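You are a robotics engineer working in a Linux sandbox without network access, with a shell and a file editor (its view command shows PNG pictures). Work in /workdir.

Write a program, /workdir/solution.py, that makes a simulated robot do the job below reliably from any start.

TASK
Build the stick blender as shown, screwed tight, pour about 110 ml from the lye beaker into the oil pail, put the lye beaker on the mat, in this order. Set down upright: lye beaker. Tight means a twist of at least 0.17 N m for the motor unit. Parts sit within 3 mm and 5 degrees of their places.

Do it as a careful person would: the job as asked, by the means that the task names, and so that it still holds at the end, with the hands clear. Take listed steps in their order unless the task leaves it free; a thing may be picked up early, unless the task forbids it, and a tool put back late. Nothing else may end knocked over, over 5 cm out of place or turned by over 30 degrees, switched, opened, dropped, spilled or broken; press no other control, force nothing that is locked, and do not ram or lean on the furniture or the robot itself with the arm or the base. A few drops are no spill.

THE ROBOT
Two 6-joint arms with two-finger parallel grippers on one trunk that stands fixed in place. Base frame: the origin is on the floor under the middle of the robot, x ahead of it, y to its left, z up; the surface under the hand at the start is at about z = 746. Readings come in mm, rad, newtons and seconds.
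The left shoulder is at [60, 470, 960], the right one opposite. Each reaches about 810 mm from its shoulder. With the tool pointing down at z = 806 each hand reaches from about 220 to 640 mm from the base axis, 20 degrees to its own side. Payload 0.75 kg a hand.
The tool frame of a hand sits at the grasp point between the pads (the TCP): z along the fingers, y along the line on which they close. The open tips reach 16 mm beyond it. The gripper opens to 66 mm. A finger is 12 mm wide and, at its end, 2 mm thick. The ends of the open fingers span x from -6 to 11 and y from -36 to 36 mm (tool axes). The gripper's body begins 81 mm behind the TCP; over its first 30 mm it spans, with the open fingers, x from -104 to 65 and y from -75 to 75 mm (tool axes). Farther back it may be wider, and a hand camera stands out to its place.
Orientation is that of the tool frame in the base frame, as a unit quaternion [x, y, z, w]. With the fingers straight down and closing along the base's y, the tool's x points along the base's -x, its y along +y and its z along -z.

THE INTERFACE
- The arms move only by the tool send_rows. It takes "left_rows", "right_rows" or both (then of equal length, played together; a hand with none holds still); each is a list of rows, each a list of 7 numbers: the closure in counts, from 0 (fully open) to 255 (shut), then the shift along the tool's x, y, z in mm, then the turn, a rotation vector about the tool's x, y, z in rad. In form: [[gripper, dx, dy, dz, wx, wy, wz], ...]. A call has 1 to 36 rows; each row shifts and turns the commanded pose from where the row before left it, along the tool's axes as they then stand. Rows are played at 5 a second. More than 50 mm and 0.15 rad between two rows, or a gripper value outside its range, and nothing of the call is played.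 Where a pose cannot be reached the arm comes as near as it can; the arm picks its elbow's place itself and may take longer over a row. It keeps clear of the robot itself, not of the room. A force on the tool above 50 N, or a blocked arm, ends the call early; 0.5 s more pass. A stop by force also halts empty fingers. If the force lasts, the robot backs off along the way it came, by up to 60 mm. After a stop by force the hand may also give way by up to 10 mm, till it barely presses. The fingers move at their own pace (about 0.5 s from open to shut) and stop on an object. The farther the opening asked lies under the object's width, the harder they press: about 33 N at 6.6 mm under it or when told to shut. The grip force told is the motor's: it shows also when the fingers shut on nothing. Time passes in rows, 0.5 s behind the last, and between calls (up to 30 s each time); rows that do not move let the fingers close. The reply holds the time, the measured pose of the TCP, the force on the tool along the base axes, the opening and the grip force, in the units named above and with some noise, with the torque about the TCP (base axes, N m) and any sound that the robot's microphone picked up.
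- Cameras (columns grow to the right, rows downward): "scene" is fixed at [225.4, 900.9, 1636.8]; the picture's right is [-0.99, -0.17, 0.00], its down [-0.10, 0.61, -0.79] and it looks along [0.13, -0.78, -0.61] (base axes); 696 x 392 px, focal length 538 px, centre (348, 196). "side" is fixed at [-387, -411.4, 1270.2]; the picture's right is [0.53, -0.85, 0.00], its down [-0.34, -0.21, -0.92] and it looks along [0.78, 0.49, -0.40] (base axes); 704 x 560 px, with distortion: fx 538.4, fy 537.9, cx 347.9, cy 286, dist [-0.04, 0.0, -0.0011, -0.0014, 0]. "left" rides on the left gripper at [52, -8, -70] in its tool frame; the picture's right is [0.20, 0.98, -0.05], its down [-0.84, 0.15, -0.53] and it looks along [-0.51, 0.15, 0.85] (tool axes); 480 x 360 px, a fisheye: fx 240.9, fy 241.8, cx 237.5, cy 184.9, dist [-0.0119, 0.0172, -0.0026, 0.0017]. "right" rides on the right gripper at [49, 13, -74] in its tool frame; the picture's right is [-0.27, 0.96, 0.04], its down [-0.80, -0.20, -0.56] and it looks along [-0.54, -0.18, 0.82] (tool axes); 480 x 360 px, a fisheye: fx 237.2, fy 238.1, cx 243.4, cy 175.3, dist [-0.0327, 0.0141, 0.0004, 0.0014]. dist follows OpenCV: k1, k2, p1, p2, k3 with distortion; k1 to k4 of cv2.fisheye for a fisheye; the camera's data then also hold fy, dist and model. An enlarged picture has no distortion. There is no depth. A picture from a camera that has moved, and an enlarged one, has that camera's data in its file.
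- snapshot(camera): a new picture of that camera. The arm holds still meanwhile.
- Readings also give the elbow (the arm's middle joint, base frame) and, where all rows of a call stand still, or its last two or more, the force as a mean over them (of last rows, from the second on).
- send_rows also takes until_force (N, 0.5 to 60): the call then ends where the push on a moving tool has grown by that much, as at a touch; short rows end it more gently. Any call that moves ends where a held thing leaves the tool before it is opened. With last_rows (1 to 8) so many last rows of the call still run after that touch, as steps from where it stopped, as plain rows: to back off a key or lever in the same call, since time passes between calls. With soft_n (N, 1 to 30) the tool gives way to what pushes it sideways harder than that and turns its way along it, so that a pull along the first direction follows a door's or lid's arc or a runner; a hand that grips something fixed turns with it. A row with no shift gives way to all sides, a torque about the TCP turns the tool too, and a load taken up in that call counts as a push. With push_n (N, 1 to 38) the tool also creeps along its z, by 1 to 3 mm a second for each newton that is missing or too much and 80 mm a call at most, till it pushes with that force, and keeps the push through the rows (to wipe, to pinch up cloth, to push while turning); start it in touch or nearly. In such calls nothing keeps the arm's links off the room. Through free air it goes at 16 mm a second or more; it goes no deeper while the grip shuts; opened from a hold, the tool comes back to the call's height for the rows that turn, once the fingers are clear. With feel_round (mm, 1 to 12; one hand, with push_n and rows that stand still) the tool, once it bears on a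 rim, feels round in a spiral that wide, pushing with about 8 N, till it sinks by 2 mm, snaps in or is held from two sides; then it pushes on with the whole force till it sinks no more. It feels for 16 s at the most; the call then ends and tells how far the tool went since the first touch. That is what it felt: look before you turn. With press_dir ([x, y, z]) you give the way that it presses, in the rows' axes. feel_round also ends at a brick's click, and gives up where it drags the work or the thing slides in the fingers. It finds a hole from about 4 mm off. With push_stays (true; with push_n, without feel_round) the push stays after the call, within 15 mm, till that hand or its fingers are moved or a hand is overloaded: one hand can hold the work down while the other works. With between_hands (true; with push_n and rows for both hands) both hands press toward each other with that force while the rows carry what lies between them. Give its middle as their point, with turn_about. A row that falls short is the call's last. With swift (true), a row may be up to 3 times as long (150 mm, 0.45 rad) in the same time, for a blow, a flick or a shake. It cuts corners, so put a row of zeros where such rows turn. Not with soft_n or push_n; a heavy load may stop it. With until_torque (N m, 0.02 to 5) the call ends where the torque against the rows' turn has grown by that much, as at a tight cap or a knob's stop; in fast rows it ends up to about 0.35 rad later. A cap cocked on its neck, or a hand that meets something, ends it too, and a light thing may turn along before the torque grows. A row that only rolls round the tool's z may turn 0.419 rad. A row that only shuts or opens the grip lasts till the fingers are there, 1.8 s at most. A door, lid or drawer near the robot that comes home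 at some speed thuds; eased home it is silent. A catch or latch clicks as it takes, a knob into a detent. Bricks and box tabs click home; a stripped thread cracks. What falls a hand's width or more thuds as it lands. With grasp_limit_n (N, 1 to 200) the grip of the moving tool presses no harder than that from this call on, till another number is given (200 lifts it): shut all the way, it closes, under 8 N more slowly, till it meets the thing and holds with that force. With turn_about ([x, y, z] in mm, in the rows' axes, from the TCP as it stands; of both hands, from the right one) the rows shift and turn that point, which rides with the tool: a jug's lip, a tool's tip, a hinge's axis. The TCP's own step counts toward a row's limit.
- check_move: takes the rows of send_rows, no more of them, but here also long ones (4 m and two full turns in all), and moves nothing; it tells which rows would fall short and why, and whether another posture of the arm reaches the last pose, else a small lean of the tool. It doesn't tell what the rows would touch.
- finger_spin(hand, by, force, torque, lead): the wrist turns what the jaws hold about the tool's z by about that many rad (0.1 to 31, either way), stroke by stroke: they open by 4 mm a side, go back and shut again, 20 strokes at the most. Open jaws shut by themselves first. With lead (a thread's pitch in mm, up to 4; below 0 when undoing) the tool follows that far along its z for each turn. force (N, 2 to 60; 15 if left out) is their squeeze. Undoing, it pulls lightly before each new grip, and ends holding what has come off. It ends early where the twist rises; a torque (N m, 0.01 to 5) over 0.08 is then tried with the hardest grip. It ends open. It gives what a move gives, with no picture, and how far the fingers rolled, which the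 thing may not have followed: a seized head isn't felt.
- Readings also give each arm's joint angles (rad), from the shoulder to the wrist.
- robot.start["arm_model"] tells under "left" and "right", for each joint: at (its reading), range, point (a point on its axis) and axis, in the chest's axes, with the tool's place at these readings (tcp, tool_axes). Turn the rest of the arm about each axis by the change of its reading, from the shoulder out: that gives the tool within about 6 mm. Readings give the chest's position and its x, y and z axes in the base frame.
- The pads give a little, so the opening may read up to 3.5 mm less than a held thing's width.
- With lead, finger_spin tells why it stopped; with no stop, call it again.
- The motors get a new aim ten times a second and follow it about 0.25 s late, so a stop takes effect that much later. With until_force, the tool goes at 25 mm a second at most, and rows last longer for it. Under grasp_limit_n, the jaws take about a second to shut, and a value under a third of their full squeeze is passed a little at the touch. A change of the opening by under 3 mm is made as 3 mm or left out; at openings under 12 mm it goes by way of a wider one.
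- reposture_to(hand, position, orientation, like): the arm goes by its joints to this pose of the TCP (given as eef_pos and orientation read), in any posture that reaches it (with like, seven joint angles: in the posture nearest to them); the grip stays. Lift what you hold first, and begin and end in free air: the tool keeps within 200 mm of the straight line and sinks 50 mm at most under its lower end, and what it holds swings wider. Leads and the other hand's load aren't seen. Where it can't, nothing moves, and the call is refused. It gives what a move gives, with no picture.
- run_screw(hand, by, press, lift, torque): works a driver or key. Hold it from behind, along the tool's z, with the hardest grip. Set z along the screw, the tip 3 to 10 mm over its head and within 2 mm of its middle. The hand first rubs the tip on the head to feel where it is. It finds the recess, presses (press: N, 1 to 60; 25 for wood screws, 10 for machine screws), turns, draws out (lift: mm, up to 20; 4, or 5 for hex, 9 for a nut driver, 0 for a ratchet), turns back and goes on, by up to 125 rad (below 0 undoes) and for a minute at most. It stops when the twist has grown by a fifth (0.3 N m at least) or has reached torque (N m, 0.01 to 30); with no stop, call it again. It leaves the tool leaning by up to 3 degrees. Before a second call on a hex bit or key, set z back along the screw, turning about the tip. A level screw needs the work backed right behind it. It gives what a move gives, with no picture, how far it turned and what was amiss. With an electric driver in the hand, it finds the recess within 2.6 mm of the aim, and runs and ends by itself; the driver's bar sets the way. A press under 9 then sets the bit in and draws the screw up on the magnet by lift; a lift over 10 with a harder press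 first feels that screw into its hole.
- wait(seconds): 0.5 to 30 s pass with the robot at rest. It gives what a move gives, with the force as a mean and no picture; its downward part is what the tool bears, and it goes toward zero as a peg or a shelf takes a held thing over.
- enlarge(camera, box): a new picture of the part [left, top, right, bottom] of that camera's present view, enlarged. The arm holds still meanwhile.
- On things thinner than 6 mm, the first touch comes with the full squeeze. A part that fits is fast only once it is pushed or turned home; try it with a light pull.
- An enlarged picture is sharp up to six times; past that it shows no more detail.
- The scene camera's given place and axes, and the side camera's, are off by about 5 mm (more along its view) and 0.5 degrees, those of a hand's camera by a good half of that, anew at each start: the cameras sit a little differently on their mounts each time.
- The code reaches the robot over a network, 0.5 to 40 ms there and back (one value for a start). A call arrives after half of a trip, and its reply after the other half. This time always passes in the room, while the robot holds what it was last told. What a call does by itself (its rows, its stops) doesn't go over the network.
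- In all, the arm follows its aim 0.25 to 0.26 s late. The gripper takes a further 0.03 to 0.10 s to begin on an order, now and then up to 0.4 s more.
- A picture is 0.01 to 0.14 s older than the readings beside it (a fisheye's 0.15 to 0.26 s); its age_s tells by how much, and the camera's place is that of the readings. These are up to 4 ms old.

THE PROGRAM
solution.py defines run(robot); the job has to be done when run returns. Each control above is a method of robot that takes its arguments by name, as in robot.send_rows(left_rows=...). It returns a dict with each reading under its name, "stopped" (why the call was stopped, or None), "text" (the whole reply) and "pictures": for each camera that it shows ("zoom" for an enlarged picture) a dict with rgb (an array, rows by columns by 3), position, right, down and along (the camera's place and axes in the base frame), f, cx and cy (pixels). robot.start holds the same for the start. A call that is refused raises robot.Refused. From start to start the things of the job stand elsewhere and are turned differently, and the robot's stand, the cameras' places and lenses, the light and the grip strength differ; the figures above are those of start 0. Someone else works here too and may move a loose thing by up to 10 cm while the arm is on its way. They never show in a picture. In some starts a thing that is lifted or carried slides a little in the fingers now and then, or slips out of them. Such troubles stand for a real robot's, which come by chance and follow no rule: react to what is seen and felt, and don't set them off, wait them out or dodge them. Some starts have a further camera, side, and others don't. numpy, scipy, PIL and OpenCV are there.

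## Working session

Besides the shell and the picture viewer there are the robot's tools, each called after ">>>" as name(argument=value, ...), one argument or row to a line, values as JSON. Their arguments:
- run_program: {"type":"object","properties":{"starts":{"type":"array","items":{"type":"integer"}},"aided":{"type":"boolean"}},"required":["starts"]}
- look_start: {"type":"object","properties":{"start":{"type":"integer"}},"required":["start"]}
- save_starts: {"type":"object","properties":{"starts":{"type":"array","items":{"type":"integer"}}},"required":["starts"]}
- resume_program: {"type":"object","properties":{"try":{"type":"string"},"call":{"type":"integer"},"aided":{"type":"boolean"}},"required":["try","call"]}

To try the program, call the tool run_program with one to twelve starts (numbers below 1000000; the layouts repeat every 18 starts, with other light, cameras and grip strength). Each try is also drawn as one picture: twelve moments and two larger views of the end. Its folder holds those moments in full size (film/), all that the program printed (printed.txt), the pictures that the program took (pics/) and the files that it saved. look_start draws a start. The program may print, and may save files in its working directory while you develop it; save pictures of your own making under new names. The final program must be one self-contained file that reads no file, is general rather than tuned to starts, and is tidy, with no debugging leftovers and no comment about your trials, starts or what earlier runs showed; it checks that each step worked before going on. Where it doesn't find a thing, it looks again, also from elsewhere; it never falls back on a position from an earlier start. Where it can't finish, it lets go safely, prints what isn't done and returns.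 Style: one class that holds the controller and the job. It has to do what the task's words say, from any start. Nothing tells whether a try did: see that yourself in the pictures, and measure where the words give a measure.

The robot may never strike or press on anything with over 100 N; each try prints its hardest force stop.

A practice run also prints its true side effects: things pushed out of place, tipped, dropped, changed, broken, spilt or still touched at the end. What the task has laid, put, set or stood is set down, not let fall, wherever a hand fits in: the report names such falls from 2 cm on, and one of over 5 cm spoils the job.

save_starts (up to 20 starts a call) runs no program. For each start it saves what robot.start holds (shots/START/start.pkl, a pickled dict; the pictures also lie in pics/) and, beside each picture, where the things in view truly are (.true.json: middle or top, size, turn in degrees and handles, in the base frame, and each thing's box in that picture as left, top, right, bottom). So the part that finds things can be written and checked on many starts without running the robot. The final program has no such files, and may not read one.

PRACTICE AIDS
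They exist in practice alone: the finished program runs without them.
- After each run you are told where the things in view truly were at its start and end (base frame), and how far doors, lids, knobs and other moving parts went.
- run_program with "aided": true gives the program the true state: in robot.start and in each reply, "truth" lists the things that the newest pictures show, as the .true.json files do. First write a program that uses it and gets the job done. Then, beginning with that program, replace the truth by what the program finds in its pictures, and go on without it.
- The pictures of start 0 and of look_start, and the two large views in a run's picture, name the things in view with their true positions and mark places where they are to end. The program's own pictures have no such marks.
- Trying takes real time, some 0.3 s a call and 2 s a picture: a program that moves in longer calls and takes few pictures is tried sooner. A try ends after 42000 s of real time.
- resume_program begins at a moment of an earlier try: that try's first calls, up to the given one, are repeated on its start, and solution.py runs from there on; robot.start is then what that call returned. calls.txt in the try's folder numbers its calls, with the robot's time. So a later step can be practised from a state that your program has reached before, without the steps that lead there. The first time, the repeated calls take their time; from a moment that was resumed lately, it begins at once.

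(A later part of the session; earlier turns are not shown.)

```bash
cd /workdir && grep -n "^    def \|^def \|^class " src/main.py | awk -F: '{printf "%s:%s; ", $1,$2}' | sed 's/    def //g; s/(self[^;]*//g'; echo; head -3 runs/049_start9013/calls.txt | cut -c1-300; cat src/build.sh; cat src/hooks.py
```

```text
26:def unit(vectors); 30:def turn(axis, angle); 39:def shift(offset); 45:def step_pose(step); 52:def step_between(start, end); 58:def poses_between(start, end, shares); 62:def apply(pose, points); 67:def place(pose); 71:def heading(azimuth, pitch, roll=0.0); 76:def grid(*axes); 81:def lattice(ticks, heights=0.0); 86:def spoke(angle); 90:def balls_apart(centres, radii, others, other_radii); 97:def unknown(spread, expected=0.0); 121:def body_balls(); 139:def link_frames(q); 150:def tool_frame(q); 154:def joints_for(tool, bend); 168:def joint_axes(frames); 172:def torques(frames, force, link=5, point=(0, 0, 0)); 179:def weight_torques(q, load); 184:def read_joints(reply, hand); 194:def strain(q); 205:def shape(profile=(), slab=None); 250:def lying_stance(form, scale); 258:def end_for_end(form, scale); 263:def bore(vessel, level); 268:def volume(vessel, low, high); 273:def beaker_keeps(tilt); 282:def outline(form, eye, spacing); 286:add_line(start, end); 311:def hides(form, points, eye, swell=-0.05); 331:def distance_to(form, points); 333:beyond(*excess); 345:def behind_balls(points, eye, centres, radii); 359:def picture_pose(picture); 366:def develop(picture); 388:def project(look, points); 394:def in_frame(look, pixels); 399:def near_frame(look, point, reach); 405:def edge_normals(look, points, directions); 410:def colours_at(look, pixels); 416:def edge_support(look, pixels, normals, blur); 426:def nearest_edges(look, pixels, normals, reach); 443:def edge_equations(sight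, seen, reach); 519:def cheapest(options); 523:def ranked(finds); 527:def stroke_lengths(costs, q); 534:def leg(start, end); 544:def postures_along(corners); 549:class BlenderJob; 552:__init__; 585:misreading(arm, q); 588:frames; 593:tool; 596:joints; 601:other; 604:posture; 608:mount_of(arm, picture); 613:camera_pose; 617:look_pose; 620:pose; 625:shape_frame; 628:point_of; 632:middle; 635:top_of; 638:balls; 643:bulk; 654:height; 659:room; 688:call; 697:pause; 701:play; 722:lead(arm, q, way); 729:learn(arm, target); 734:check_aim(arm, target); 742:follow; 759:path_through; 766:line; 776:settle; 789:route; 823:go; 837:raised; 844:travel; 852:park; 855:park_both; 859:rate_paths; 876:set_gap; 882:look; 901:vantages; 912:fixed_cameras; 915:glance; 920:watch; 933:overlook; 943:look_past_arms; 954:tour; 974:hidden; 992:sight; 1004:fit; 1049:open_cells; 1062:views; 1065:support; 1089:search; 1118:new_thing; 1124:put(thing, pose, spread, holder=None); 1128:put_on_table; 1132:find; 1151:dark_end_first; 1163:presence; 1168:calibration; 1173:align_on_pail; 1190:size_kit; 1202:align_station; 1213:survey; 1242:calibrate; 1246:refine; 1251:find_again; 1275:still_in_place; 1291:find_in_hand; 1310:measure_held; 1319:level_in; 1346:grasp(scale, height, pitch, roll=0.0); 1350:present_grasp; 1354:drawn_back(tools, distance, rise=1.0); 1359:open_gap(thing); 1363:lifted(thing, tools); 1366:rate_holds; 1379:choose_grasp; 1405:grips(arm, thing); 1408:close_on; 1417:let_go; 1430:lift; 1447:pick; 1476:lower; 1486:free_poses; 1501:placing_cost; 1505:carry_over; 1521:set_down; 1530:stack; 1534:seat_of; 1540:note_seated; 1544:rate_seatings; 1557:using_cost; 1563:prospect; 1574:lay_ready; 1587:upright_tool; 1592:set_on; 1620:level_with; 1624:bear_down; 1629:click_home; 1641:ways_to_stack; 1648:reach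; 1657:push_home; 1670:screw; 1707:screw_on; 1723:plan_tightening; 1740:tighten_in_jig; 1749:join_parts; 1760:tighten_aloft; 1782:tighten; 1791:check_seat; 1805:insert; 1818:mount; 1836:pouring_poses; 1848:plan_pour; 1864:on_mat; 1867:level_in_pail; 1871:tilt_beaker; 1879:pour_lye; 1916:put_beaker_on_mat; 1938:put_aside; 1952:free_hands; 1965:find_lost; 1971:attempt(*actions); 1981:run; 1994:def run(robot); 
1 1.1 s wait
2 1.1 s enlarge
3 1.2 s enlarge
cd /workdir/src; cat p1_geo.py p2_vis.py p3_ctl.py p4_see.py p5_job.py > main.py
if [ "$1" = final ]; then cp main.py ../solution.py; else python inject.py $1; fi
python lint.py; awk 'length>120' main.py

# ================================================================ development hooks (not part of the program)
import pickle as _pickle, time as _time, os as _os, io as _io, traceback as _tb
np.set_printoptions(precision=2, suppress=True, linewidth=200)
cv2.setNumThreads(1)
DEV = Record(n=0, pics=0, f=None, t0=_time.time(), truth={}, calls=[], dumps=0)
def say(*a): print(DEV.n, '%4.0fs' % (_time.time() - DEV.t0), *a, file=DEV.f, flush=True)
class _P(_pickle.Pickler):
    def reducer_override(s, o):
        if isinstance(o, Record) and hasattr(o, 'fields'): return Record, (), {k: v for k, v in vars(o).items() if k not in ('colours', 'fields')}
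        return NotImplemented
def dump(job, label, *extra):
    DEV.dumps += 1; name = '%03d_%s.pkl' % (DEV.dumps, label); _os.makedirs('st', exist_ok=True)
    _P(open('st/' + name, 'wb')).dump(({k: v for k, v in vars(job).items() if k != 'robot'}, extra, dict(DEV.truth), DEV.n)); return name
_call = BlenderJob.call
def _call2(self, control, **kw):
    r = _call(self, control, **kw); DEV.n += 1
    for t in r.get('truth') or []: DEV.truth[t['name']] = dict(t, n=DEV.n)
    DEV.calls.append((DEV.n, control, {k: v for k, v in r.items() if k not in ('pictures', 'text')}, {h: (a.q, a.aim) for h, a in self.arms.items()}))
    extra = [l for l in r['text'].split('\n') if not l.startswith(('t:', 'left_', 'right_', 'chest', 'left joints', 'right joints', 'taken', 'stops so far')) and 'times; it has' not in l]
    if r['stopped'] or extra: say('   !!', control, r['stopped'], extra)
    return r
BlenderJob.call = _call2
_look = BlenderJob.look
def _look2(self, *a):
    L = _look(self, *a)
    for l in L: l.file = (_os.getcwd(), DEV.pics); DEV.pics += 1
    return L
BlenderJob.look = _look2
NAMES = {'rod': 'beater rod', 'shaft': 'blender shaft', 'coupling': 'drive coupling', 'motor': 'motor unit', 'battery': 'battery pack', 'beaker': 'lye beaker', 'pail': 'oil pail', 'mat': 'mat'}
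def _tr(job, t):
    T = DEV.truth.get(NAMES.get(t.name)); R = job.pose(t)
    s = '%s %s tilt %.1f' % (t.name, job.middle(t).round(1), np.degrees(np.arccos(min(1, R[2, 2]))))
    if T and hasattr(job, 'gauge'):
        c = T.get('centre', T.get('top')); w = np.polyval(job.gauge[0], c[0] + 1j * c[1])
        s += ' | true-est %s tilt %s yaw %s%s' % ((np.array([w.real, w.imag, c[2] - job.gauge[1]]) - job.middle(t)).round(1), T.get('tilt'), T['yaw'], ' OLD' * (T['n'] < DEV.n - 5))
    return s
def _wrap(name, post=None, pre=None, save=False):
    f = getattr(BlenderJob, name, None)
    if f is None: return
    def g(self, *a, **k):
        if save: d = dump(self, name, *a)
        if pre: say(name, pre(self, *a), d if save else '')
        r = f(self, *a, **k)
        if post:
            s = post(self, r, *a)
            if s: say(' ', name, s, d[:3] if save else '')
        return r
    setattr(BlenderJob, name, g)
def _surveyed(j, r):
    N = [n for n in NAMES if NAMES[n] in DEV.truth]
    if N:
        A = np.array([j.middle(j.things[n])[:2] for n in N]) @ [1, 1j]; B = np.array([DEV.truth[NAMES[n]].get('centre', DEV.truth[NAMES[n]].get('top'))[:2] for n in N]) @ [1, 1j]
        ok = abs(A - B) < 25; j.gauge = np.polyfit(B[ok], A[ok], 1), DEV.truth['oil pail']['foot_top_z'][0]; say('survey errors', abs(np.polyval(j.gauge[0], B) - A).round(1))
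    return 'scale %.3f jig %s clarity %s' % (j.kit_scale.value[0], j.middle(j.things['jig'])[:2].round(), np.array([t.clarity for t in j.things.values()]))
_wrap('survey', _surveyed)
_wrap('mount', pre=lambda j, t: '=========== ' + t, save=True)
_wrap('pour_lye', pre=lambda j: '===========', save=True)
_wrap('put_beaker_on_mat', pre=lambda j: '===========', save=True)
_wrap('free_hands', pre=lambda j: '===========', save=True)
_wrap('push_home', lambda j, r, t: str(r), save=True)
_wrap('carry_over', lambda j, r, a, t, p: '%s %s' % (t.name, place(r).round()), save=True)
_wrap('level_in', lambda j, r, v, *a: '%s %.1f peak %.2f' % (v.name, r, j.profile.max()), save=True)
_wrap('lift', lambda j, r, a, t: 'W %.1f' % weight_torques(a.q, a.load)[1] if weight_torques(a.q, a.load)[1] > 9.5 else None)
_wrap('plan_pour', lambda j, r, a, g, s: a.held and '%.2f %s' % (r.cost, getattr(r, 'way', '')))
_cg = BlenderJob.choose_grasp
def _cg2(j, t, *a, **k):
    c = _cg(j, t, *a, **k)
    if not k: say('  choose_grasp', t.name, 'margin', j.margin, '%s cost %.2f pitch %.2f%s q %s' % (c.arm.name, c.cost, np.arcsin(-c.grasp[2, 2]), 'R' * int(c.grasp[1, 1] < 0), c.posture) if c.cost < 99 else 'NONE')
    return c
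BlenderJob.choose_grasp = _cg2
_print = print
def print(*a, **k):
    if not k:
        say('PRINT', *a)
        if str(a[0]).startswith('trouble'): say('    at', [f.name for f in _tb.extract_tb(__import__('sys').exc_info()[2]) if f.name != 'g'])
    else: _print(*a, **k)
def _trace_pour(self, arm, tilt, poured, fill):
    say('  pour tilt %.1f (%.1f) poured %.1f fill %.1f' % (np.degrees(tilt), np.degrees(np.arccos(self.pose(arm.held)[2, 2])), poured, fill), 'pics', DEV.pics, 'true tilt', DEV.truth.get('lye beaker', {}).get('tilt'), [{k: v for k, v in DEV.truth.get(n, {}).items() if k not in ('name', 'centre', 'size', 'yaw', 'tilt', 'foot_top_z', 'top')} for n in ('lye beaker', 'oil pail')])
BlenderJob.trace_pour = _trace_pour
_wrap('presence', lambda j, r, t, L, u=0: '%s %.2f/%.2f n=%d' % (t.name, r, t.clarity, len(L)) if len(L) < 12 and (not u or r < .7 * t.clarity) else None, save=True)
_wrap('still_in_place', lambda j, r, a, t, w: _tr(j, t) if w < 300 or not r else None)
_wrap('find_again', lambda j, r, a, t: _tr(j, t))
_wrap('find', lambda j, r, t, L, a: None if len(L) > 30 and r else '%s %s' % (t.name, r), save=True)
_wrap('close_on', lambda j, r, a, t: '%s gap %.1f' % (r, a.gap) if not r or t.name == 'beaker' else None)
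def _fih(j, r, t, L): DEV.fih = 'n=%d' % len(L)
_wrap('find_in_hand', _fih, save=True)
_wrap('measure_held', lambda j, r, t, *a: '%s pad %s %s %s' % (DEV.fih, apply(j.present_grasp(t), PAD[None])[0].round(1), _tr(j, t), '%03d' % DEV.dumps) + (' foot %s' % (j.point_of(t, 0) - j.seat_of(t)).round(1) if t.name in KIT[1:] else '') + (' true ' + str([(DEV.truth[NAMES[n]]['centre'], DEV.truth[NAMES[n]]['tilt']) for n in ('rod', 'shaft')]) if t.name == 'body' and DEV.truth else ''))
_wrap('lower', lambda j, r, *a: '%.1f' % r)
_wrap('click_home', lambda j, r, a, g: '%s max F %.0f at %s' % (r, max(c[2][a.name + '_contact_force'][2] for c in DEV.calls[-5:] if c[1] != 'enlarge'), (place(j.tool(a)) - place(g)).round(1)))
_wrap('check_seat', lambda j, r, t: '%.1f %s' % ((j.point_of(t, 0) - j.seat_of(t))[Z], _tr(j, t)), save=True)
_wrap('screw', lambda j, r, a, *b: '%s %s %s %s' % (r, a.name, b[0].name, int(b[1])), save=True)
_wrap('plan_tightening', lambda j, r, a, g, f, s: '%s %s %d %.2f' % (a.name, f.round(), s, r.cost) if r.cost < 9 or 'body' not in j.things else None)
_wrap('tighten', pre=lambda j: '', save=True)
_settle = BlenderJob.settle
def _settle2(self, arm, goal, *a, **k):
    n = DEV.n; _settle(self, arm, goal, *a, **k)
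    if DEV.n - n > 7: say('  settle took', DEV.n - n, step_between(goal, self.tool(arm)), arm.q)
BlenderJob.settle = _settle2
def _trace(self, turned, rise, helper):
    s = ''
    if DEV.truth and (turned < .2 or turned > 5.9 or helper):
        self.look(self.cameras['scene'], self.middle(self.things.get('motor') or self.things['body']), 500); m, h = DEV.truth['motor unit'], DEV.truth['blender shaft']
        s = 'motor %s shaft %s rel %s dz %s tilt %s %s' % (m['yaw'], h['yaw'], (m['yaw'] - h['yaw']) % 360, m['centre'][2] - h['centre'][2], m['tilt'], 'OLD' * (h['n'] < DEV.n))
    print('%.0f %.2f' % (np.degrees(turned), rise), *('%.2f' % a.twist for a in self.arms.values()), s, file=open('screw.txt', 'a'))
BlenderJob.trace = _trace
def run(robot):
    DEV.f = open('log.txt', 'w'); DEV.t0 = _time.time()
    for t in robot.start.get('truth') or []: DEV.truth[t['name']] = dict(t, n=0)
    if robot.start.get('t', 1) > 0:
        job = BlenderJob.__new__(BlenderJob); st, _, DEV.truth, DEV.n = _pickle.load(open(open('/workdir/src/resume.txt').read().strip(), 'rb')); vars(job).update(st, robot=robot)
    else: job = BlenderJob(robot)
    try: job.run(len(job.things) and 1 + (3 if 'body' in job.things else sum(job.things[n].fast for n in PARTS)) + (getattr(job, "oil_level", None) is not None))
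    except BaseException: say(''.join(_tb.format_exc().splitlines(True)[-9:]))
    finally: dump(job, 'end'); _pickle.dump(DEV.calls, open('calls.pkl', 'wb')); say('end cpu %.0f' % _time.process_time())
```

```bash
cd /workdir && sed -n 520,972p src/main.py
```

```text
    return min(options, key=lambda option: option.cost, default=Record(cost=np.inf))


def ranked(finds):
    return sorted(finds, key=lambda find: -find.score)


def stroke_lengths(costs, q):
    """For each spin, through how many of the next clockwise ones the hand can go on with ease."""
    eased = (costs < np.inf) & (strain(q) < 1.2)
    linked = eased & np.roll(eased, 1) & (abs(q - np.roll(q, 1, 0)).max(1) < 0.5)
    return np.cumprod([np.roll(linked, steps) for steps in range(STROKE)], axis=0).sum(0)


def leg(start, end):
    """The corners of a joint move between two postures: while the wrist is nearly straight, it alone moves."""
    if start[4] * np.sign(end[4]) > 0.25:
        return np.array([start, end])
    before, after = np.maximum([abs(start[4]) - 0.3, abs(end[4]) - 0.3], [0, 1e-3])
    corners = np.tile(start + (end - start) * before / (before + after), (2, 1))
    corners[:, 4] = np.clip([start[4], end[4]], -0.3, 0.3)
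    return np.array([start, *corners, end])


def postures_along(corners):
    return np.vstack([np.linspace(start, end, 3 + int(norm((end - start) * JOINT_LEVERS) / 14))
                      for start, end in zip(corners, corners[1:])])


class BlenderJob:
    """The controller of both arms and all cameras, and the job that they do."""

    def __init__(self, robot):
        self.robot = robot
        self.random = np.random.default_rng(0)
        self.table = unknown([10], TABLE_HEIGHT)
        self.kit_scale = unknown([0.06], 1.0)
        self.floor = SURVEY_FLOOR
        self.margin = MARGINS[0]
        self.things = {}
        self.fill = self.oil_level = None
        self.heard = ""
        self.at_rest = False
        self.arms = {}
        for hand in SHOULDERS:
            q = read_joints(robot.start, hand)
            self.arms[hand] = Record(
                name=hand, q=q, aim=q, aim_checks=0, way=np.ones(6), bias=np.zeros((2, 6)), stickiness=0.9,
                closure=0.0, gap=robot.start[hand + "_finger_gap"], force=0.0, twist=0.0,
                load=0.0, held=None, sweep=[],
                offsets=unknown(np.radians([1.2, 0.5, 0.7, 3, 2, 2])), base=unknown([6, 6, 3]),
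                drift=unknown(np.radians([0.1, 0.1, 0.1, 0.6, 0.4, 0.3])),  # further offsets, near the present posture
                sag=unknown([0, 5e-4, 1e-3, 2e-3, 2e-3, 0], np.array([0, 0, 1.7e-3, 3e-3, 1e-3, 0])))
        self.cameras = {}
        for name, picture in robot.start["pictures"].items():
            arm = self.arms.get(name)
            self.cameras[name] = Record(
                name=name, arm=arm, mount=self.mount_of(arm, picture), fisheye=picture.get("model") == "fisheye",
                focal=picture["f"], centre=np.array([picture["cx"], picture["cy"]]),
                size=np.array(picture["rgb"].shape[1::-1]),
                error=unknown([3] * 3 + [0.005] * 3 if arm else [7] * 3 + [0.009] * 3))

    # ------------------------------------------------------------------------- where everything is

    @staticmethod
    def misreading(arm, q):
        return arm.offsets.value + arm.drift.value + arm.sag.value * weight_torques(q, arm.load)

    def frames(self, arm, q):
        """Where an arm's links truly are when its joints read q."""
        true = q + self.misreading(arm, q)
        return shift(SHOULDERS[arm.name] + arm.base.value - UP * self.table.value) @ link_frames(true)

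    def tool(self, arm, q=None):
        return self.frames(arm, arm.q if q is None else q)[..., 5, :, :]

    def joints(self, arm, tool, bend):
        """What the joints read when the tool truly has this pose."""
        true = joints_for(shift(UP * self.table.value - SHOULDERS[arm.name] - arm.base.value) @ tool, bend)
        return true - self.misreading(arm, true)

    def other(self, arm):
        return next(other for other in self.arms.values() if other is not arm)

    def posture(self):
        return {hand: Record(q=arm.q, gap=arm.gap) for hand, arm in self.arms.items()}

    @staticmethod
    def mount_of(arm, picture):
        """A camera's given pose, on its hand or in the base frame."""
        carrier = shift(SHOULDERS[arm.name]) @ tool_frame(arm.q) if arm else IDENTITY
        return inv(carrier) @ picture_pose(picture)

    def camera_pose(self, camera, mount, posture):
        carrier = self.tool(camera.arm, posture[camera.name].q) if camera.arm else shift(-UP * self.table.value)
        return carrier @ mount @ step_pose(camera.error.value)

    def look_pose(self, look):
        return self.camera_pose(look.camera, look.mount, look.posture) @ inv(step_pose(look.slack))

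    def pose(self, thing):
        """A thing's frame: the origin at the middle of its foot, z along its axis."""
        carrier = self.tool(thing.holder) if thing.holder else IDENTITY
        return carrier @ thing.pose @ step_pose(thing.nudge.value)

    def shape_frame(self, thing, pose=None):
        return (self.pose(thing) if pose is None else pose) @ np.diag([thing.scale.value[0]] * 3 + [1])

    def point_of(self, thing, height):
        """A point on a thing's axis; the height is that of its unscaled shape."""
        return apply(self.shape_frame(thing), UP[None] * height)[0]

    def middle(self, thing):
        return self.point_of(thing, thing.form.height / 2)

    def top_of(self, thing):
        return self.point_of(thing, thing.form.height)

    def balls(self, arm, q, gap):
        frames = self.frames(arm, q)[..., BODY.link, :3, :]
        centres = BODY.centre + np.outer(BODY.jaw, [0, gap / 2, 0])
        return np.einsum("...nij,nj->...ni", frames[..., :3], centres) + frames[..., 3]

    def bulk(self, arm, q, gap=None, cargo=None):
        """The balls of an arm and its cargo (a thing and its pose in the tool frame) at a list of postures."""
        centres, radii = self.balls(arm, q, arm.gap if gap is None else gap), BODY.radius
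        if cargo or arm.held:
            thing, hold = cargo or (arm.held, arm.held.pose)
            ends = min(thing.form.radius, thing.form.height / 2)
            axis = np.outer(np.linspace(ends, thing.form.height - ends, 5), UP)
            centres = np.concatenate([centres, apply(self.shape_frame(thing, self.tool(arm, q) @ hold), axis)], 1)
            radii = np.append(radii, [1.1 * thing.form.radius * thing.scale.value] * 5)
        return centres, radii

    def height(self, arm, q):
        """How high the lowest point of a forearm, its hand and its cargo is, at each of a list of postures."""
        centres, radii = self.bulk(arm, q)
        return (centres[..., Z] - radii)[:, np.count_nonzero(BODY.link <= 1):].min(1)

    def room(self, arm, q, gap=None, touching=(), cargo=None):
        """How much room an arm has beyond the safety margins, at each of a list of postures.

        The fingers and the cargo may meet the things named in touching.
        """
        centres, radii = self.bulk(arm, q, gap, cargo)
        tips = np.append(BODY.jaw != 0, np.ones(len(radii) - len(BODY.jaw), bool))
        trunk = np.count_nonzero(BODY.link <= 1)
        hand = slice(np.count_nonzero(BODY.link < 5), None)
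        limits = [balls_apart(centres[:, hand], radii[hand], centres[:, :trunk], radii[:trunk]) - 10,
                  5 * ((centres[..., Z] - radii)[:, trunk:len(BODY.jaw)].min(1) - self.floor + 1.7 - 0.7 * self.margin)]
        centres, radii, tips = centres[:, trunk:], radii[trunk:], tips[trunk:]
        low, high = PLATFORM - UP * self.table.value
        limits.append((norm(centres - np.clip(centres, low, high), axis=-1) - radii).min(1) - 8)
        other = self.other(arm)
        sweep = np.array(other.sweep or [other.q])
        for others in self.balls(other, sweep, other.gap):
            limits.append(balls_apart(centres, radii, others, BODY.radius) - 12)
        for thing in self.things.values():
            if thing is (cargo[0] if cargo else arm.held):
                continue
            for pose in self.tool(other, sweep) @ thing.pose if thing is other.held else [self.pose(thing)]:
                points = apply(inv(self.shape_frame(thing, pose)), centres)
                distances = distance_to(thing.form, points) * thing.scale.value - radii
                limits.append(distances[:, ~(tips & (thing.name in touching))].min(1) - self.margin)
        return np.minimum.reduce(limits)

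    # ------------------------------------------------------------------------------ moving the arms

    def call(self, control, **arguments):
        reply = getattr(self.robot, control)(**arguments)
        for hand, arm in self.arms.items():
            if hand + "_eef_pos" in reply:
                arm.q, arm.gap = read_joints(reply, hand), reply[hand + "_finger_gap"]
                arm.force, arm.twist = norm(reply[hand + "_contact_force"]), reply[hand + "_ft_torque"][Z]
        self.heard += " ".join(line for line in reply["text"].splitlines() if "heard" in line)
        return reply

    def pause(self, seconds=0.5):
        self.call("wait", seconds=seconds)
        self.at_rest = True

    def play(self, arm, aims, **options):
        """Sends the rows that take an arm's commanded joints straight from one aim to the next."""
        path = [arm.aim]
        for aim in aims:
            frames = tool_frame(np.linspace(path[-1], aim, 9))
            steps = 8 * step_between(frames[:-1], frames[1:])
            count = 1 + int(max(norm(steps[:, :3], axis=1).max() / 42, norm(steps[:, 3:], axis=1).max() / 0.125,
                                abs(aim - path[-1]).max() / 0.2))
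            path.extend(np.linspace(path[-1], aim, count + 1)[1:])
        frames = tool_frame(np.array(path))
        rows = [[float(arm.closure), *step] for step in step_between(frames[:-1], frames[1:]).tolist()]
        arm.aim, self.at_rest = path[-1], False
        for first in range(0, len(rows), 36):
            reply = self.call("send_rows", **{arm.name + "_rows": rows[first:first + 36]}, **options)
            if reply["stopped"] or "short by" in reply["text"]:
                arm.aim, arm.aim_checks = arm.q + (0 if reply["stopped"] else self.lead(arm, arm.q, arm.way)), 0
                break
        if reply["stopped"]:
            raise RuntimeError(f"the {arm.name} arm was stopped: {reply['stopped']}")

    @staticmethod
    def lead(arm, q, way):
        """How far the aim has to be ahead of joints that are to come to rest at q, moving that way."""
        weight = weight_torques(q, arm.load)
        friction = arm.stickiness * (FRICTION + LOADED_FRICTION * abs(weight))
        return way * friction - SOFTNESS * weight + np.where(way > 0, *arm.bias)

    @staticmethod
    def learn(arm, target):
        """Corrects the leads by how far the joints have come to rest from their target."""
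        arm.bias[(arm.way < 0).astype(int), range(6)] += 0.45 * np.clip(target - arm.q, -0.015, 0.015)

    @staticmethod
    def check_aim(arm, target):
        """After a long move, corrects the reckoning of the commanded pose, which is never told, and of the friction."""
        miss, friction = target - arm.q, arm.way * FRICTION
        arm.aim_checks += 1
        arm.aim = arm.aim - miss / min(arm.aim_checks, 8)
        if arm.aim_checks > 2:
            arm.stickiness = np.clip(arm.stickiness + 0.1 * (miss @ friction) / (friction @ friction), 0.4, 1.6)

    def follow(self, arm, path, force=None):
        """Moves along a path of joints: in free air, learning from the miss, or else bearing with a force."""
        q, aims = arm.q, []
        for target in path:
            bearing = 0 if force is None else SOFTNESS * torques(link_frames(target), force)
            moves = abs(target - q) > 6e-4
            way = np.where(moves, np.sign(target - q), arm.way)
            if not aims and (way != arm.way).any():  # joints that turn back first take up their play
                aims.append(np.where(way != arm.way, q + self.lead(arm, q, way) - 0.002 * way + bearing, arm.aim))
            aims.append(target + self.lead(arm, target, way) + bearing)
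            q, arm.way = np.where(moves, target, q), way
        self.play(arm, aims + aims[-1:])
        if arm.q[4] * arm.aim[4] < 0:
            arm.aim = joints_for(tool_frame(arm.aim), np.sign(arm.q[4]))
        elif force is None:
            self.learn(arm, path[-1])

    def path_through(self, arm, tools):
        path = self.joints(arm, tools, np.sign(arm.q[4]))
        smooth = abs(np.diff(np.vstack([arm.q, path]), axis=0)) < 0.6
        if not (smooth & (path > JOINT_LOW - 0.1) & (path < JOINT_HIGH + 0.1)).all():
            raise RuntimeError(f"the {arm.name} arm cannot follow its path")
        return path

    def line(self, arm, goal, force=None, stride=15.0):
        """Moves the tool straight to a pose, slowing down toward it."""
        start = self.tool(arm)
        step = step_between(start, goal)
        length = max(norm(step[:3]), 200 * norm(step[3:]), 1e-6)
        left = [0.0]
        while left[0] + min(stride, 2 + left[0]) < length:
            left.insert(0, left[0] + min(stride, 2 + left[0]))
        self.follow(arm, self.path_through(arm, poses_between(start, goal, 1 - np.array(left) / length)), force)

    def settle(self, arm, goal, point=PAD, within=0.5):
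        """Moves the tool to a pose and corrects it till a point of the tool frame is where it should be."""
        misses = []
        for attempt in range(14):
            step = step_between(goal @ shift(point), self.tool(arm) @ shift(point))
            miss = goal[:3, :3] @ step[:3]
            if norm(miss[:2]) < within * (1 + attempt / 12) and abs(miss[Z]) < 1.8 and norm(step[3:]) < 0.015:
                return
            misses.append(miss)
            if attempt >= 4 and min(misses[-4:] @ unit(miss)) > 4:
                raise RuntimeError(f"something holds the {arm.name} arm back")
            self.line(arm, goal)

    def route(self, arm, goal):
        """Postures between which straight joint moves lead to the goal with room to spare."""
        ends = np.array([arm.q, goal])
        ends_room = self.room(arm, ends)

        def is_clear(postures, care):
            away = norm((postures[:, None] - ends) * JOINT_LEVERS, axis=-1)
            wanted = np.minimum(TRAVEL_ROOM, (ends_room - 4 + 0.12 * away).min(1))
            return self.room(arm, postures) > np.minimum(wanted, care * wanted)

        for count, care in ((60, 1), (300, 1), (400, 0.5)):
            nodes = arm.q + self.random.beta(0.5, 0.5, (count, 1)) * (goal - arm.q) + self.random.random((count, 1)) * (
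                self.random.normal([0, -0.4, -0.1, 0, 0, 0], [0.5, 0.4, 0.4, 0.7, 0.7, 0.5], (count, 6)))
            nodes = nodes[strain(nodes) < np.inf]
            nodes = np.vstack([ends, nodes[is_clear(nodes, care)]])
            costs = norm((nodes[:, None] - nodes) * JOINT_LEVERS, axis=-1) + 80
            costs += 300 * (np.outer(nodes[:, 4], nodes[:, 4]) < 0)
            checked = set()
            while True:
                total, towards = dijkstra(costs, indices=1, return_predecessors=True)
                if total[0] == np.inf:
                    break
                chain = [0]
                while chain[-1] != 1:
                    chain.append(towards[chain[-1]])
                for a, b in zip(chain, chain[1:]):
                    if (a, b) not in checked and not is_clear(postures_along(leg(nodes[a], nodes[b])), care).all():
                        costs[a, b] = costs[b, a] = np.inf
                        break
                    checked.add((a, b))
                else:
                    return nodes[chain[1:]]
        raise RuntimeError(f"the {arm.name} arm finds no free way")

    def go(self, arm, goal):
        for _ in range(6):
            miss = step_between(tool_frame(arm.q), tool_frame(goal))
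            if norm(miss[:3]) < 18 and norm(miss[3:]) < 0.07 and abs(arm.q - goal).max() < 0.2:
                return
            arm.bias = np.zeros((2, 6))
            for posture in self.route(arm, goal):
                corners = leg(arm.q, posture)
                self.follow(arm, [*corners[1:-1], posture + 0.04 * unit(corners[-2] - posture), posture], NO_FORCE)
                if abs(arm.q - posture).max() > 0.28:
                    break
                self.check_aim(arm, posture)
        raise RuntimeError(f"the {arm.name} arm does not get where it is sent")

    def raised(self, arm, q):
        """A posture with the shoulder lifted till the hand is at cruising height, or as far as there is room."""
        postures = q - np.outer(np.arange(0, max(q[1] - JOINT_LOW[1], 0.01), 0.05), np.arange(6) == 1)
        low = self.height(arm, postures) < CRUISE_HEIGHT
        room = self.room(arm, postures)
        return postures[np.append(low[:-1] & (room[1:] > min(room[0], TRAVEL_ROOM) - 2), False).argmin()]

    def travel(self, arm, goal):
        """Goes to a posture by way of cruising height."""
        if abs(arm.q - goal).max() > 0.25:
            arm.drift.value[:] = 0
            self.go(arm, self.raised(arm, arm.q))
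            self.go(arm, self.raised(arm, goal))
        self.go(arm, goal)

    def park(self, arm):
        self.travel(arm, PARKED)

    def park_both(self):
        for arm in self.arms.values():
            self.park(arm)

    def rate_paths(self, arm, tools, start=None, bends=(1, -1), load=0.0, **conditions):
        """For each of a list of tool paths its cost (infinite if it cannot be followed) and its joints.

        With a start posture, each path is led by a straight line from there.
        """
        if start is not None:
            lead_in = [poses_between(self.tool(arm, start), path[0], np.arange(8) / 8) for path in tools]
            tools, bends = np.concatenate([lead_in, tools], 1), np.sign(start[4:5])
        q = np.array([self.joints(arm, tools, bend) for bend in bends])
        costs = np.where(abs(np.diff(q, axis=2)).max((2, 3)) < 0.9, strain(q).mean(2), np.inf)
        able = costs < np.inf
        if able.any():
            room = self.room(arm, q[able].reshape(-1, 6), **conditions).reshape(able.sum(), -1).min(1)
            overload = np.maximum(weight_torques(q[able], load)[..., 1].max(1) - EASY_LIFT, 0)
            costs[able] += np.where(room > 0, 8 / (8 + abs(room)), np.inf) + 2.5 * overload ** 2
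        return costs.min(0), q[costs.argmin(0), np.arange(len(tools))]

    def set_gap(self, arm, gap, **options):
        arm.closure = float(np.clip(255 * (1 - gap / OPENING), 0, 255))
        self.play(arm, [arm.aim], **options)

    # --------------------------------------------------------------------------------------- seeing

    def look(self, camera, target, width):
        """An enlarged picture of a place, as a list that is empty if the camera does not point there."""
        posture = self.posture()
        seen = apply(inv(self.camera_pose(camera, camera.mount, posture)), target[None])[0]
        angle = np.arctan2(norm(seen[:2]), seen[Z])
        pixel = camera.centre + camera.focal * unit(seen[:2]) * (angle if camera.fisheye else np.tan(angle))
        if angle > 0.95 or (pixel < 0).any() or (pixel > camera.size).any():
            return []
        half = np.clip(camera.focal * np.arctan(width / 2 / norm(seen)), camera.size[1] / 12, camera.size[0] / 4)
        pixel = np.clip(pixel, half + 1, camera.size - half - 1)
        if not self.at_rest:
            self.pause()
        box = [*(pixel - half).tolist(), *(pixel + half).tolist()]
        picture = self.call("enlarge", camera=camera.name, box=box)["pictures"]["zoom"]
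        look = develop(picture)
        look.camera, look.mount, look.posture = camera, self.mount_of(camera.arm, picture), self.posture()
        look.slack = np.zeros(6)
        return [look]

    def vantages(self, arm, target, distances, pitches):
        """Free postures from which a hand's camera faces a target, and the camera's places in them."""
        low, high = zip((-np.pi, np.pi), pitches, (-1.2, 1.2), distances)
        azimuth, pitch, roll, distance = self.random.uniform(low, high, (4000, 4)).T
        gaze = shift(target) @ heading(azimuth, pitch, roll) @ shift(np.outer(-distance, UP))
        tools = gaze @ turn(Y, GAZE) @ shift(-place(self.cameras[arm.name].mount))
        q = self.joints(arm, tools, 1)
        easy = np.flatnonzero(strain(q) < 0.5)[:600]
        free = easy[self.room(arm, q[easy]) > TRAVEL_ROOM] if len(easy) else easy
        return q[free], place(gaze)[free]

    def fixed_cameras(self):
        return [camera for camera in self.cameras.values() if not camera.arm]

    def glance(self, target, width, arms):
        """Pictures of a place from the fixed cameras and those of the given arms."""
        cameras = self.fixed_cameras() + [self.cameras[arm.name] for arm in arms]
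        return [look for camera in cameras for look in self.look(camera, target, width)]

    def watch(self, arm, points, pitches):
        """Brings a hand's camera to where it sees the points past the other arm, and from another side than that."""
        other, target = self.other(arm), points.mean(0)
        postures, eyes = self.vantages(arm, target, (190, 480), pitches)
        if len(postures):
            posture = {other.name: Record(q=[other.q, *other.sweep][-1], gap=other.gap)}
            aside = abs(np.cross(unit((eyes - target) * [1, 1, 0]), unit(self.tool(other)[:3, Z] * [1, 1, 0]))[:, Z])
            efforts = strain(postures) + 0.15 * norm(postures - arm.q, axis=1)
            merits = aside - norm(eyes - target, axis=1) / 400 - efforts
            shortlist = np.argsort(-merits)[:80]
            best = max(shortlist, key=lambda i: merits[i] - 3 * self.hidden(points, eyes[i], posture).mean())
            self.travel(arm, postures[best])

    def overlook(self, arm, thing, near):
        """Brings a hand near a posture, but above all loose things and to where its camera sees one of them."""
        target = self.middle(thing)
        postures, eyes = self.vantages(arm, target, (240, 430), (0.7, 1.45))
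        if not len(postures):
            raise RuntimeError(f"the {arm.name} hand gets no view of the {thing.name}")
        too_low = np.maximum(CRUISE_HEIGHT - self.height(arm, postures), 0)
        shortlist = np.argsort(norm((postures - near) * JOINT_LEVERS, axis=1) + 20 * too_low)[:12]
        self.travel(arm, postures[min(shortlist, key=lambda i: self.hidden(target[None], eyes[i], {}, thing)[0])])

    def look_past_arms(self, best_shares):
        """Pictures from the fixed cameras of those parts of the work area that show better than they have so far."""
        looks, patch = [], lattice(np.arange(-120, 121, 40))
        for camera, spot in itertools.product(self.fixed_cameras(), SURVEY_SPOTS):
            eye = place(self.camera_pose(camera, camera.mount, {}))
            share = 1 - self.hidden(spot + patch, eye, self.posture()).mean()
            if share > best_shares.get((camera.name, *spot), 0) + 0.15:
                best_shares[(camera.name, *spot)] = share
                looks += self.look(camera, spot, 330)
        return looks

    def tour(self, arms):
        """Pictures of the whole work area from all cameras, the hands' from postures that differ widely."""
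        best_shares = {}
        looks = self.look_past_arms(best_shares)
        for arm in arms:
            self.park(arm)
        for arm in arms:
            target = np.array([430, 40 + SHOULDERS[arm.name][Y] / 8, 0])
            postures, _ = self.vantages(arm, target, (380, 560), (0.65, 1.4))
            stations = [postures[0]]
            while len(stations) < 6:
                apart = norm((postures[:, None] - stations) / postures.std(0), axis=-1)
                stations.append(postures[apart.min(1).argmax()])
            while stations:
                self.travel(arm, stations.pop(norm((stations - arm.q) * JOINT_LEVERS, axis=1).argmin()))
                looks += [look for spot in SURVEY_SPOTS for look in self.look(self.cameras[arm.name], spot, 380)]
                looks += self.look_past_arms(best_shares)
            self.park(arm)
        return looks
```

```bash
cd /workdir && sed -n 1242,1530p src/main.py
```

```text
    def calibrate(self, looks, reaches, looseness=1):
        things = [thing for thing in self.things.values() if thing.name != "leaflet"]
        self.fit(looks, things, reaches, self.calibration(), SLACK * looseness)

    def refine(self, looks, names):
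        """Fits some things, and the arms as they now stand, to new pictures."""
        drifts = [arm.drift for arm in self.arms.values()]
        self.fit(looks, [self.things[name] for name in names], [3, 2.5, 2, 1.5, 1, 0.7, 0.5, 0.5], drifts)

    def find_again(self, arm, thing):
        """Looks for a thing that has gone from its place: first round that place, then all over the table."""
        print(f"looking for the {thing.name}")
        spot, looks = self.middle(thing) * [1, 1, 0], []
        del self.things[thing.name]
        floor, self.floor = self.floor, thing.form.height * thing.scale.value[0]
        try:
            postures, eyes = self.vantages(arm, spot, (330, 520), (0.7, 1.4))
            visited = [spot + UP * 400]
            for _ in range(min(4, len(postures))):
                best = (norm(eyes[:, None] - visited, axis=-1).min(1) - 60 * norm(postures - arm.q, axis=1)).argmax()
                visited.append(eyes[best])
                self.travel(arm, postures[best])
                looks += self.glance(spot + UP * 40, 380, [arm])
                if len(visited) > 2 and self.find(thing, looks, spot[:2] + [[-130], [130]]):
                    break
            else:
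                looks = self.tour([free for free in self.arms.values() if not free.held])
                if not self.find(thing, looks, WORK_AREA):
                    raise RuntimeError(f"the {thing.name} is nowhere to be seen")
        finally:
            self.things[thing.name], self.floor = thing, floor
        self.fit(looks, [thing], [2, 1.5, 1, 1])

    def still_in_place(self, arm, thing, width):
        """Checks with a free hand that a thing and its loose neighbours have not been moved; finds those that have."""
        arms = [other for other in self.arms.values() if other is arm or other.held]
        looks = self.glance(self.middle(thing), width, arms)
        near = [other for other in self.things.values()
                if not other.seated and not other.holder and norm(self.middle(other) - self.middle(thing)) < 250]
        gone = [other for other in near if self.presence(other, looks, float(other is not thing))
                < 0.45 * other.clarity / max(1, other.false_alarms)]
        for other in gone:
            before = self.middle(other)
            self.find_again(arm, other)
            other.false_alarms += norm(self.middle(other) - before) < 6
        if not gone:
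            self.refine(looks, [thing.name, "jig"])
        return not gone

    def find_in_hand(self, thing, looks):
        """Notes how a held thing has slid or swung between the pads."""
        tool, views, pose = self.tool(thing.holder), self.views(looks, thing), self.pose(thing)
        pads = tool @ shift(PAD)

        def best_near(swing, slide, tile, blur):
            swung = pads @ turn(Y, swing) @ inv(pads) @ pose
            scores = self.support(thing, views, swung, (slide + tile) @ swung[:3, :3].T, blur)
            scores -= 0.002 * norm(slide + tile, axis=1) + 0.15 * abs(swing)
            slide = slide + tile[scores.argmax()]
            return Record(score=scores.max(), swing=swing, slide=slide, pose=swung @ shift(slide))

        coarse = np.column_stack(grid(np.arange(-10, 11, 2), 0, np.arange(-24, 25, 2)))
        fine = np.column_stack(grid(np.arange(-3, 4), np.arange(-2, 3), np.arange(-3, 4))) * 0.8
        finds = ranked(best_near(swing, 0, coarse, 1.3) for swing in np.arange(-10, 11) * 0.035)
        finds = ranked(best_near(find.swing + more, find.slide, fine, 0.6)
                       for find in [*finds[:3], Record(swing=0, slide=0)] for more in np.arange(-2, 3) * 0.012)
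        self.put(thing, inv(tool) @ finds[0].pose, HELD, thing.holder)

    def measure_held(self, thing, below):
        """Looks at a held thing and at the things below it from all sides, and fits them."""
        size = thing.form.height * thing.scale.value[0]
        looks = self.glance(self.middle(thing) - UP * 30, size + 100, self.arms.values())
        if not self.grips(thing.holder, thing):
            raise RuntimeError(f"the {thing.name} has left the hand")
        self.find_in_hand(thing, looks)
        self.refine(looks, [thing.name, *below])

    def level_in(self, vessel, looks, levels):
        """At which of the levels the edge of the liquid shows on a vessel's wall."""
        heights, angles = grid(levels, SPINS)
        points = bore(vessel.name, heights)[:, None] * spoke(angles) + np.outer(heights, UP)
        total, weight = np.zeros((2, len(levels)))
        for look in [look for look in looks if self.sight(look, vessel)]:
            camera = self.look_pose(look)
            seen = inv(camera) @ self.pose(vessel)
            pixels = project(look, apply(seen, points))
            normals = edge_normals(look, apply(seen, points), spoke(angles + np.pi / 2) @ seen[:3, :3].T)
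            if vessel.name == "beaker":  # it is clear, but for its red print
                redness = colours_at(look, pixels)[:, 1].reshape(len(levels), -1)
                covered = cv2.dilate(np.uint8(redness > np.median(redness) + 6), np.ones((41, 3))).ravel() > 0
            else:
                covered = hides(vessel.form, points, place(inv(seen)))
            shown = in_frame(look, pixels) & ~covered
            shown[shown] = ~self.hidden(apply(self.pose(vessel), points[shown]), place(camera), look.posture, vessel)
            total += (edge_support(look, pixels, normals, 0.5) * shown).reshape(len(levels), -1).sum(1)
            weight += shown.reshape(len(levels), -1).sum(1)
        support = np.convolve(total / (weight + 0.15 * weight.max() + 10), np.hanning(19), "same")
        if vessel.name == "beaker":  # and is unlikely to hold far more than the dose
            support *= np.linspace(1, 0.5, len(levels))
        return levels[support.argmax()]

    # ---------------------------------------------------------------------- taking and setting down

    @staticmethod
    def grasp(scale, height, pitch, roll=0.0):
        """The tool's pose in a thing's frame when the pads hold it at a height of its unscaled axis."""
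        return shift(UP * height * scale.value) @ heading(0.0, pitch, roll) @ shift(-PAD)

    def present_grasp(self, thing):
        return inv(self.pose(thing)) @ self.tool(thing.holder)

    @staticmethod
    def drawn_back(tools, distance, rise=1.0):
        """Tool poses moved back from a grasp, and upward."""
        return shift(distance * unit(rise * UP - tools[..., :3, Z])) @ tools

    @staticmethod
    def open_gap(thing):
        return min(OPENING, HANDLING[thing.name].width + 24) if thing.name != "shaft" else OPENING

    @staticmethod
    def lifted(thing, tools):
        return shift(UP * (CARRY_HEIGHT if thing.name == "beaker" else LIFT)) @ tools

    def rate_holds(self, arm, thing, grasp, poses, start=None):
        """Costs, joints and poses of holding a thing on the table, for each spin of each pose about its axis.

        The hand's path runs from above down to the thing, and from there back.
        """
        poses = (poses.reshape(-1, 1, 4, 4) @ turn(Z, SPINS)).reshape(-1, 4, 4)
        tools = poses @ grasp
        paths = [self.lifted(thing, tools)] + [self.drawn_back(tools, APPROACH * share) for share in (0, 0.5, 1)]
        costs, q = self.rate_paths(arm, np.stack(paths, 1), start, load=HANDLING[thing.name].weight,
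                                   gap=self.open_gap(thing), touching=[thing.name, "mat"],
                                   cargo=None if start is None else (thing, inv(grasp)))
        return costs + 4 * abs(tools[:, Z, Y]), q, poses

    def choose_grasp(self, thing, rate_goal, signs=(1,), margins=MARGINS):
        """The arm, grasp, spin and approach posture that serve best for taking a thing and for what is to follow.

        The pitches that suit the thing are tried with each of the signs.
        """
        grip, pitches, best = HANDLING[thing.name].grip, HANDLING[thing.name].pitches, Record(cost=np.inf)
        if thing.name != "motor" and self.pose(thing)[Z, Z] < 0.5:
            pitches = TOPPLED_PITCHES
            if thing.name == "rod":  # nearer to its disc it lies higher
                grip *= 0.6
        ways = list(itertools.product((0, np.pi), enumerate(np.outer(signs, pitches).flat), self.arms.values()))
        for margin in margins:
            self.margin = margin
            for roll, (rank, pitch), arm in ways:
                grasp = self.grasp(thing.scale, grip, pitch, roll)
                costs, q, _ = self.rate_holds(arm, thing, grasp, self.pose(thing))
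                costs += 0.1 * rank + 0.5 * roll
                for i in costs.reshape(-1, 6).argmin(1) + np.arange(0, len(SPINS), 6):
                    cost = costs[i] + (rate_goal(arm, grasp, q[i, 0]) if costs[i] < best.cost else 0)
                    if cost < best.cost:
                        best = Record(cost=cost, arm=arm, grasp=grasp, spin=SPINS[i], posture=q[i, -1])
            if best.cost < np.inf:
                break
        return best

    @staticmethod
    def grips(arm, thing):
        return abs(arm.gap + 1.5 - HANDLING[thing.name].width * thing.scale.value[0]) < 4

    def close_on(self, arm, thing):
        """Shuts the fingers gently on a thing; tells whether they meet it."""
        width = HANDLING[thing.name].width * thing.scale.value[0]
        for gap in (width + 8, width + 2, width - 3, 0):
            if gap < arm.gap - 3:
                self.set_gap(arm, gap, grasp_limit_n=20 if thing.name == "beaker" else 200)
        self.pause()
        return self.grips(arm, thing)

    def let_go(self, arm, gap=OPENING, rise=0.3, around=None):
        """Opens the fingers, centres them around a standing thing if one is given, and draws the hand back."""
        arm.held, arm.load = None, 0.0
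        tool = self.tool(arm)
        self.line(arm, tool, NO_FORCE)
        if arm.gap + 10 < gap:
            self.set_gap(arm, arm.gap + 7)
        self.set_gap(arm, gap)
        if around:
            tool = tool @ shift([0, apply(inv(tool), self.middle(around)[None])[0, Y], 0])
            self.settle(arm, tool, within=1.0)
        self.line(arm, self.drawn_back(tool, APPROACH, rise), stride=5)

    def lift(self, arm, thing):
        """Lifts a thing; if it is too heavy that far out, it is first drawn nearer over the bare table."""
        weight, tool = HANDLING[thing.name].weight, self.tool(arm)
        for _ in range(10):
            tools = shift(np.array([[0], [10], [20]]) * spoke(SPINS)[:, None]) @ tool
            costs, q = self.rate_paths(arm, tools[:, 1:], bends=np.sign(arm.q[4:5]), load=weight)
            burdens = weight_torques(np.vstack([q[:, 1], arm.q]), weight)[:, 1]
            costs[~(burdens[:-1] < burdens[-1] - 0.08)] = np.inf
            if burdens[-1] < EASY_LIFT + 0.2 or costs.min() == np.inf or thing.ground:
                break
            tool = tools[costs.argmin(), -1]
            self.line(arm, tool, NO_FORCE, stride=5)
        arm.load, thing.ground = weight, 0.0
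        self.line(arm, self.lifted(thing, tool), stride=8)
        if self.tool(arm)[Z, 3] < tool[Z, 3] + LIFT / 2:
            raise RuntimeError(f"the {thing.name} does not come off the table")

    def pick(self, thing, rate_goal, signs=(1,)):
        """Takes a thing from the table and lifts it. Gives the arm that holds it."""
        for _ in range(5):
            choice = self.choose_grasp(thing, rate_goal, signs)
            if choice.cost == np.inf:
                break
            arm = choice.arm
            self.park(self.other(arm))
            self.set_gap(arm, self.open_gap(thing))
            self.overlook(arm, thing, self.raised(arm, choice.posture))
            if not self.still_in_place(arm, thing, 330):
                continue
            self.travel(arm, choice.posture)
            tool = self.pose(thing) @ turn(Z, choice.spin) @ choice.grasp
            self.settle(arm, self.drawn_back(tool, APPROACH - 12), within=1.5)
            if not self.still_in_place(arm, thing, 230):
                continue
            pose = self.pose(thing) @ turn(Z, choice.spin)
            self.line(arm, pose @ choice.grasp, stride=8)
            self.settle(arm, pose @ choice.grasp, within=0.8)
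            hold = inv(self.tool(arm)) @ pose
            if self.close_on(arm, thing):
                self.put(thing, hold, HELD, arm)
                arm.held = thing
                self.lift(arm, thing)
                return arm
            self.let_go(arm, self.open_gap(thing), rise=1)
        raise RuntimeError(f"the {thing.name} cannot be taken")

    def lower(self, arm, goal, stride=3.0):
        """Lowers the tool to a pose till it is borne up. Gives how far above that pose it has stopped."""
        height = self.tool(arm)[Z, 3] - goal[Z, 3]
        while True:
            height -= max(stride, min(8, height / 5))
            self.line(arm, shift(UP * height) @ goal, NO_FORCE)
            above = self.tool(arm)[Z, 3] - goal[Z, 3]
            if above - height > 4.5 + max(height, 0) / 30 or height < -12:
                return above

    def free_poses(self, thing):
        """Poses in which a thing could rest at handy free spots. The table runs along the jig and the mat."""
        jig, mat = (self.middle(self.things[name]) * [1, 1, 0] for name in ("jig", "mat"))
        axes = unit(np.array([mat - jig, np.cross(UP, mat - jig)]))
        spots = jig + np.column_stack(grid(np.arange(-450, 401, 50), np.arange(-160, 141, 50))) @ axes
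        spots = spots[(spots[:, X] > 285) & (spots[:, X] < 595)]
        gaps = [distance_to(other.form, apply(inv(self.shape_frame(other)), spots))
                for other in self.things.values() if other is not thing]
        near = mat if thing.name == "beaker" else self.middle(thing)
        merits = np.minimum(np.min(gaps, 0), 130) - norm(spots - near, axis=1) / 8
        poses = shift(spots[np.argsort(-merits)[:8]]) @ turn(Z, np.arange(8) * 0.75 * np.pi)
        if thing.name == "motor" or thing.name in PARTS and thing.dropped:
            return np.concatenate([poses, poses @ lying_stance(thing.form, thing.scale.value)])
        return poses

    def placing_cost(self, thing, poses, arm, grasp, posture):
        """What it costs to set a thing down in the handiest of some poses, once it is lifted to a posture."""
        return self.rate_holds(arm, thing, grasp, poses, posture if thing.name == "beaker" else None)[0].min()

    def carry_over(self, arm, thing, poses):
        """Brings a held thing above the handiest of some poses on the table, and gives that pose."""
        grasp, upright = self.present_grasp(thing), thing.name == "beaker"
        for margin in MARGINS:
            self.margin = margin
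            costs, q, spun = self.rate_holds(arm, thing, grasp, poses, arm.q if upright else None)
            if costs.min() < np.inf:
                break
        else:
            raise RuntimeError(f"the {thing.name} cannot be set down")
        if upright:
            self.line(arm, self.lifted(thing, spun[costs.argmin()] @ grasp))
        else:
            self.travel(arm, q[costs.argmin(), 0])
        return spun[costs.argmin()]

    def set_down(self, arm, thing, pose):
        goal = pose @ self.present_grasp(thing)
        self.settle(arm, shift(UP * LIFT / 2) @ goal, within=1.5)
        self.lower(arm, goal)
        self.put_on_table(thing, pose)
        self.let_go(arm, self.open_gap(thing), rise=1)

    # ------------------------------------------------------------------------------------- building

    def stack(self):
```

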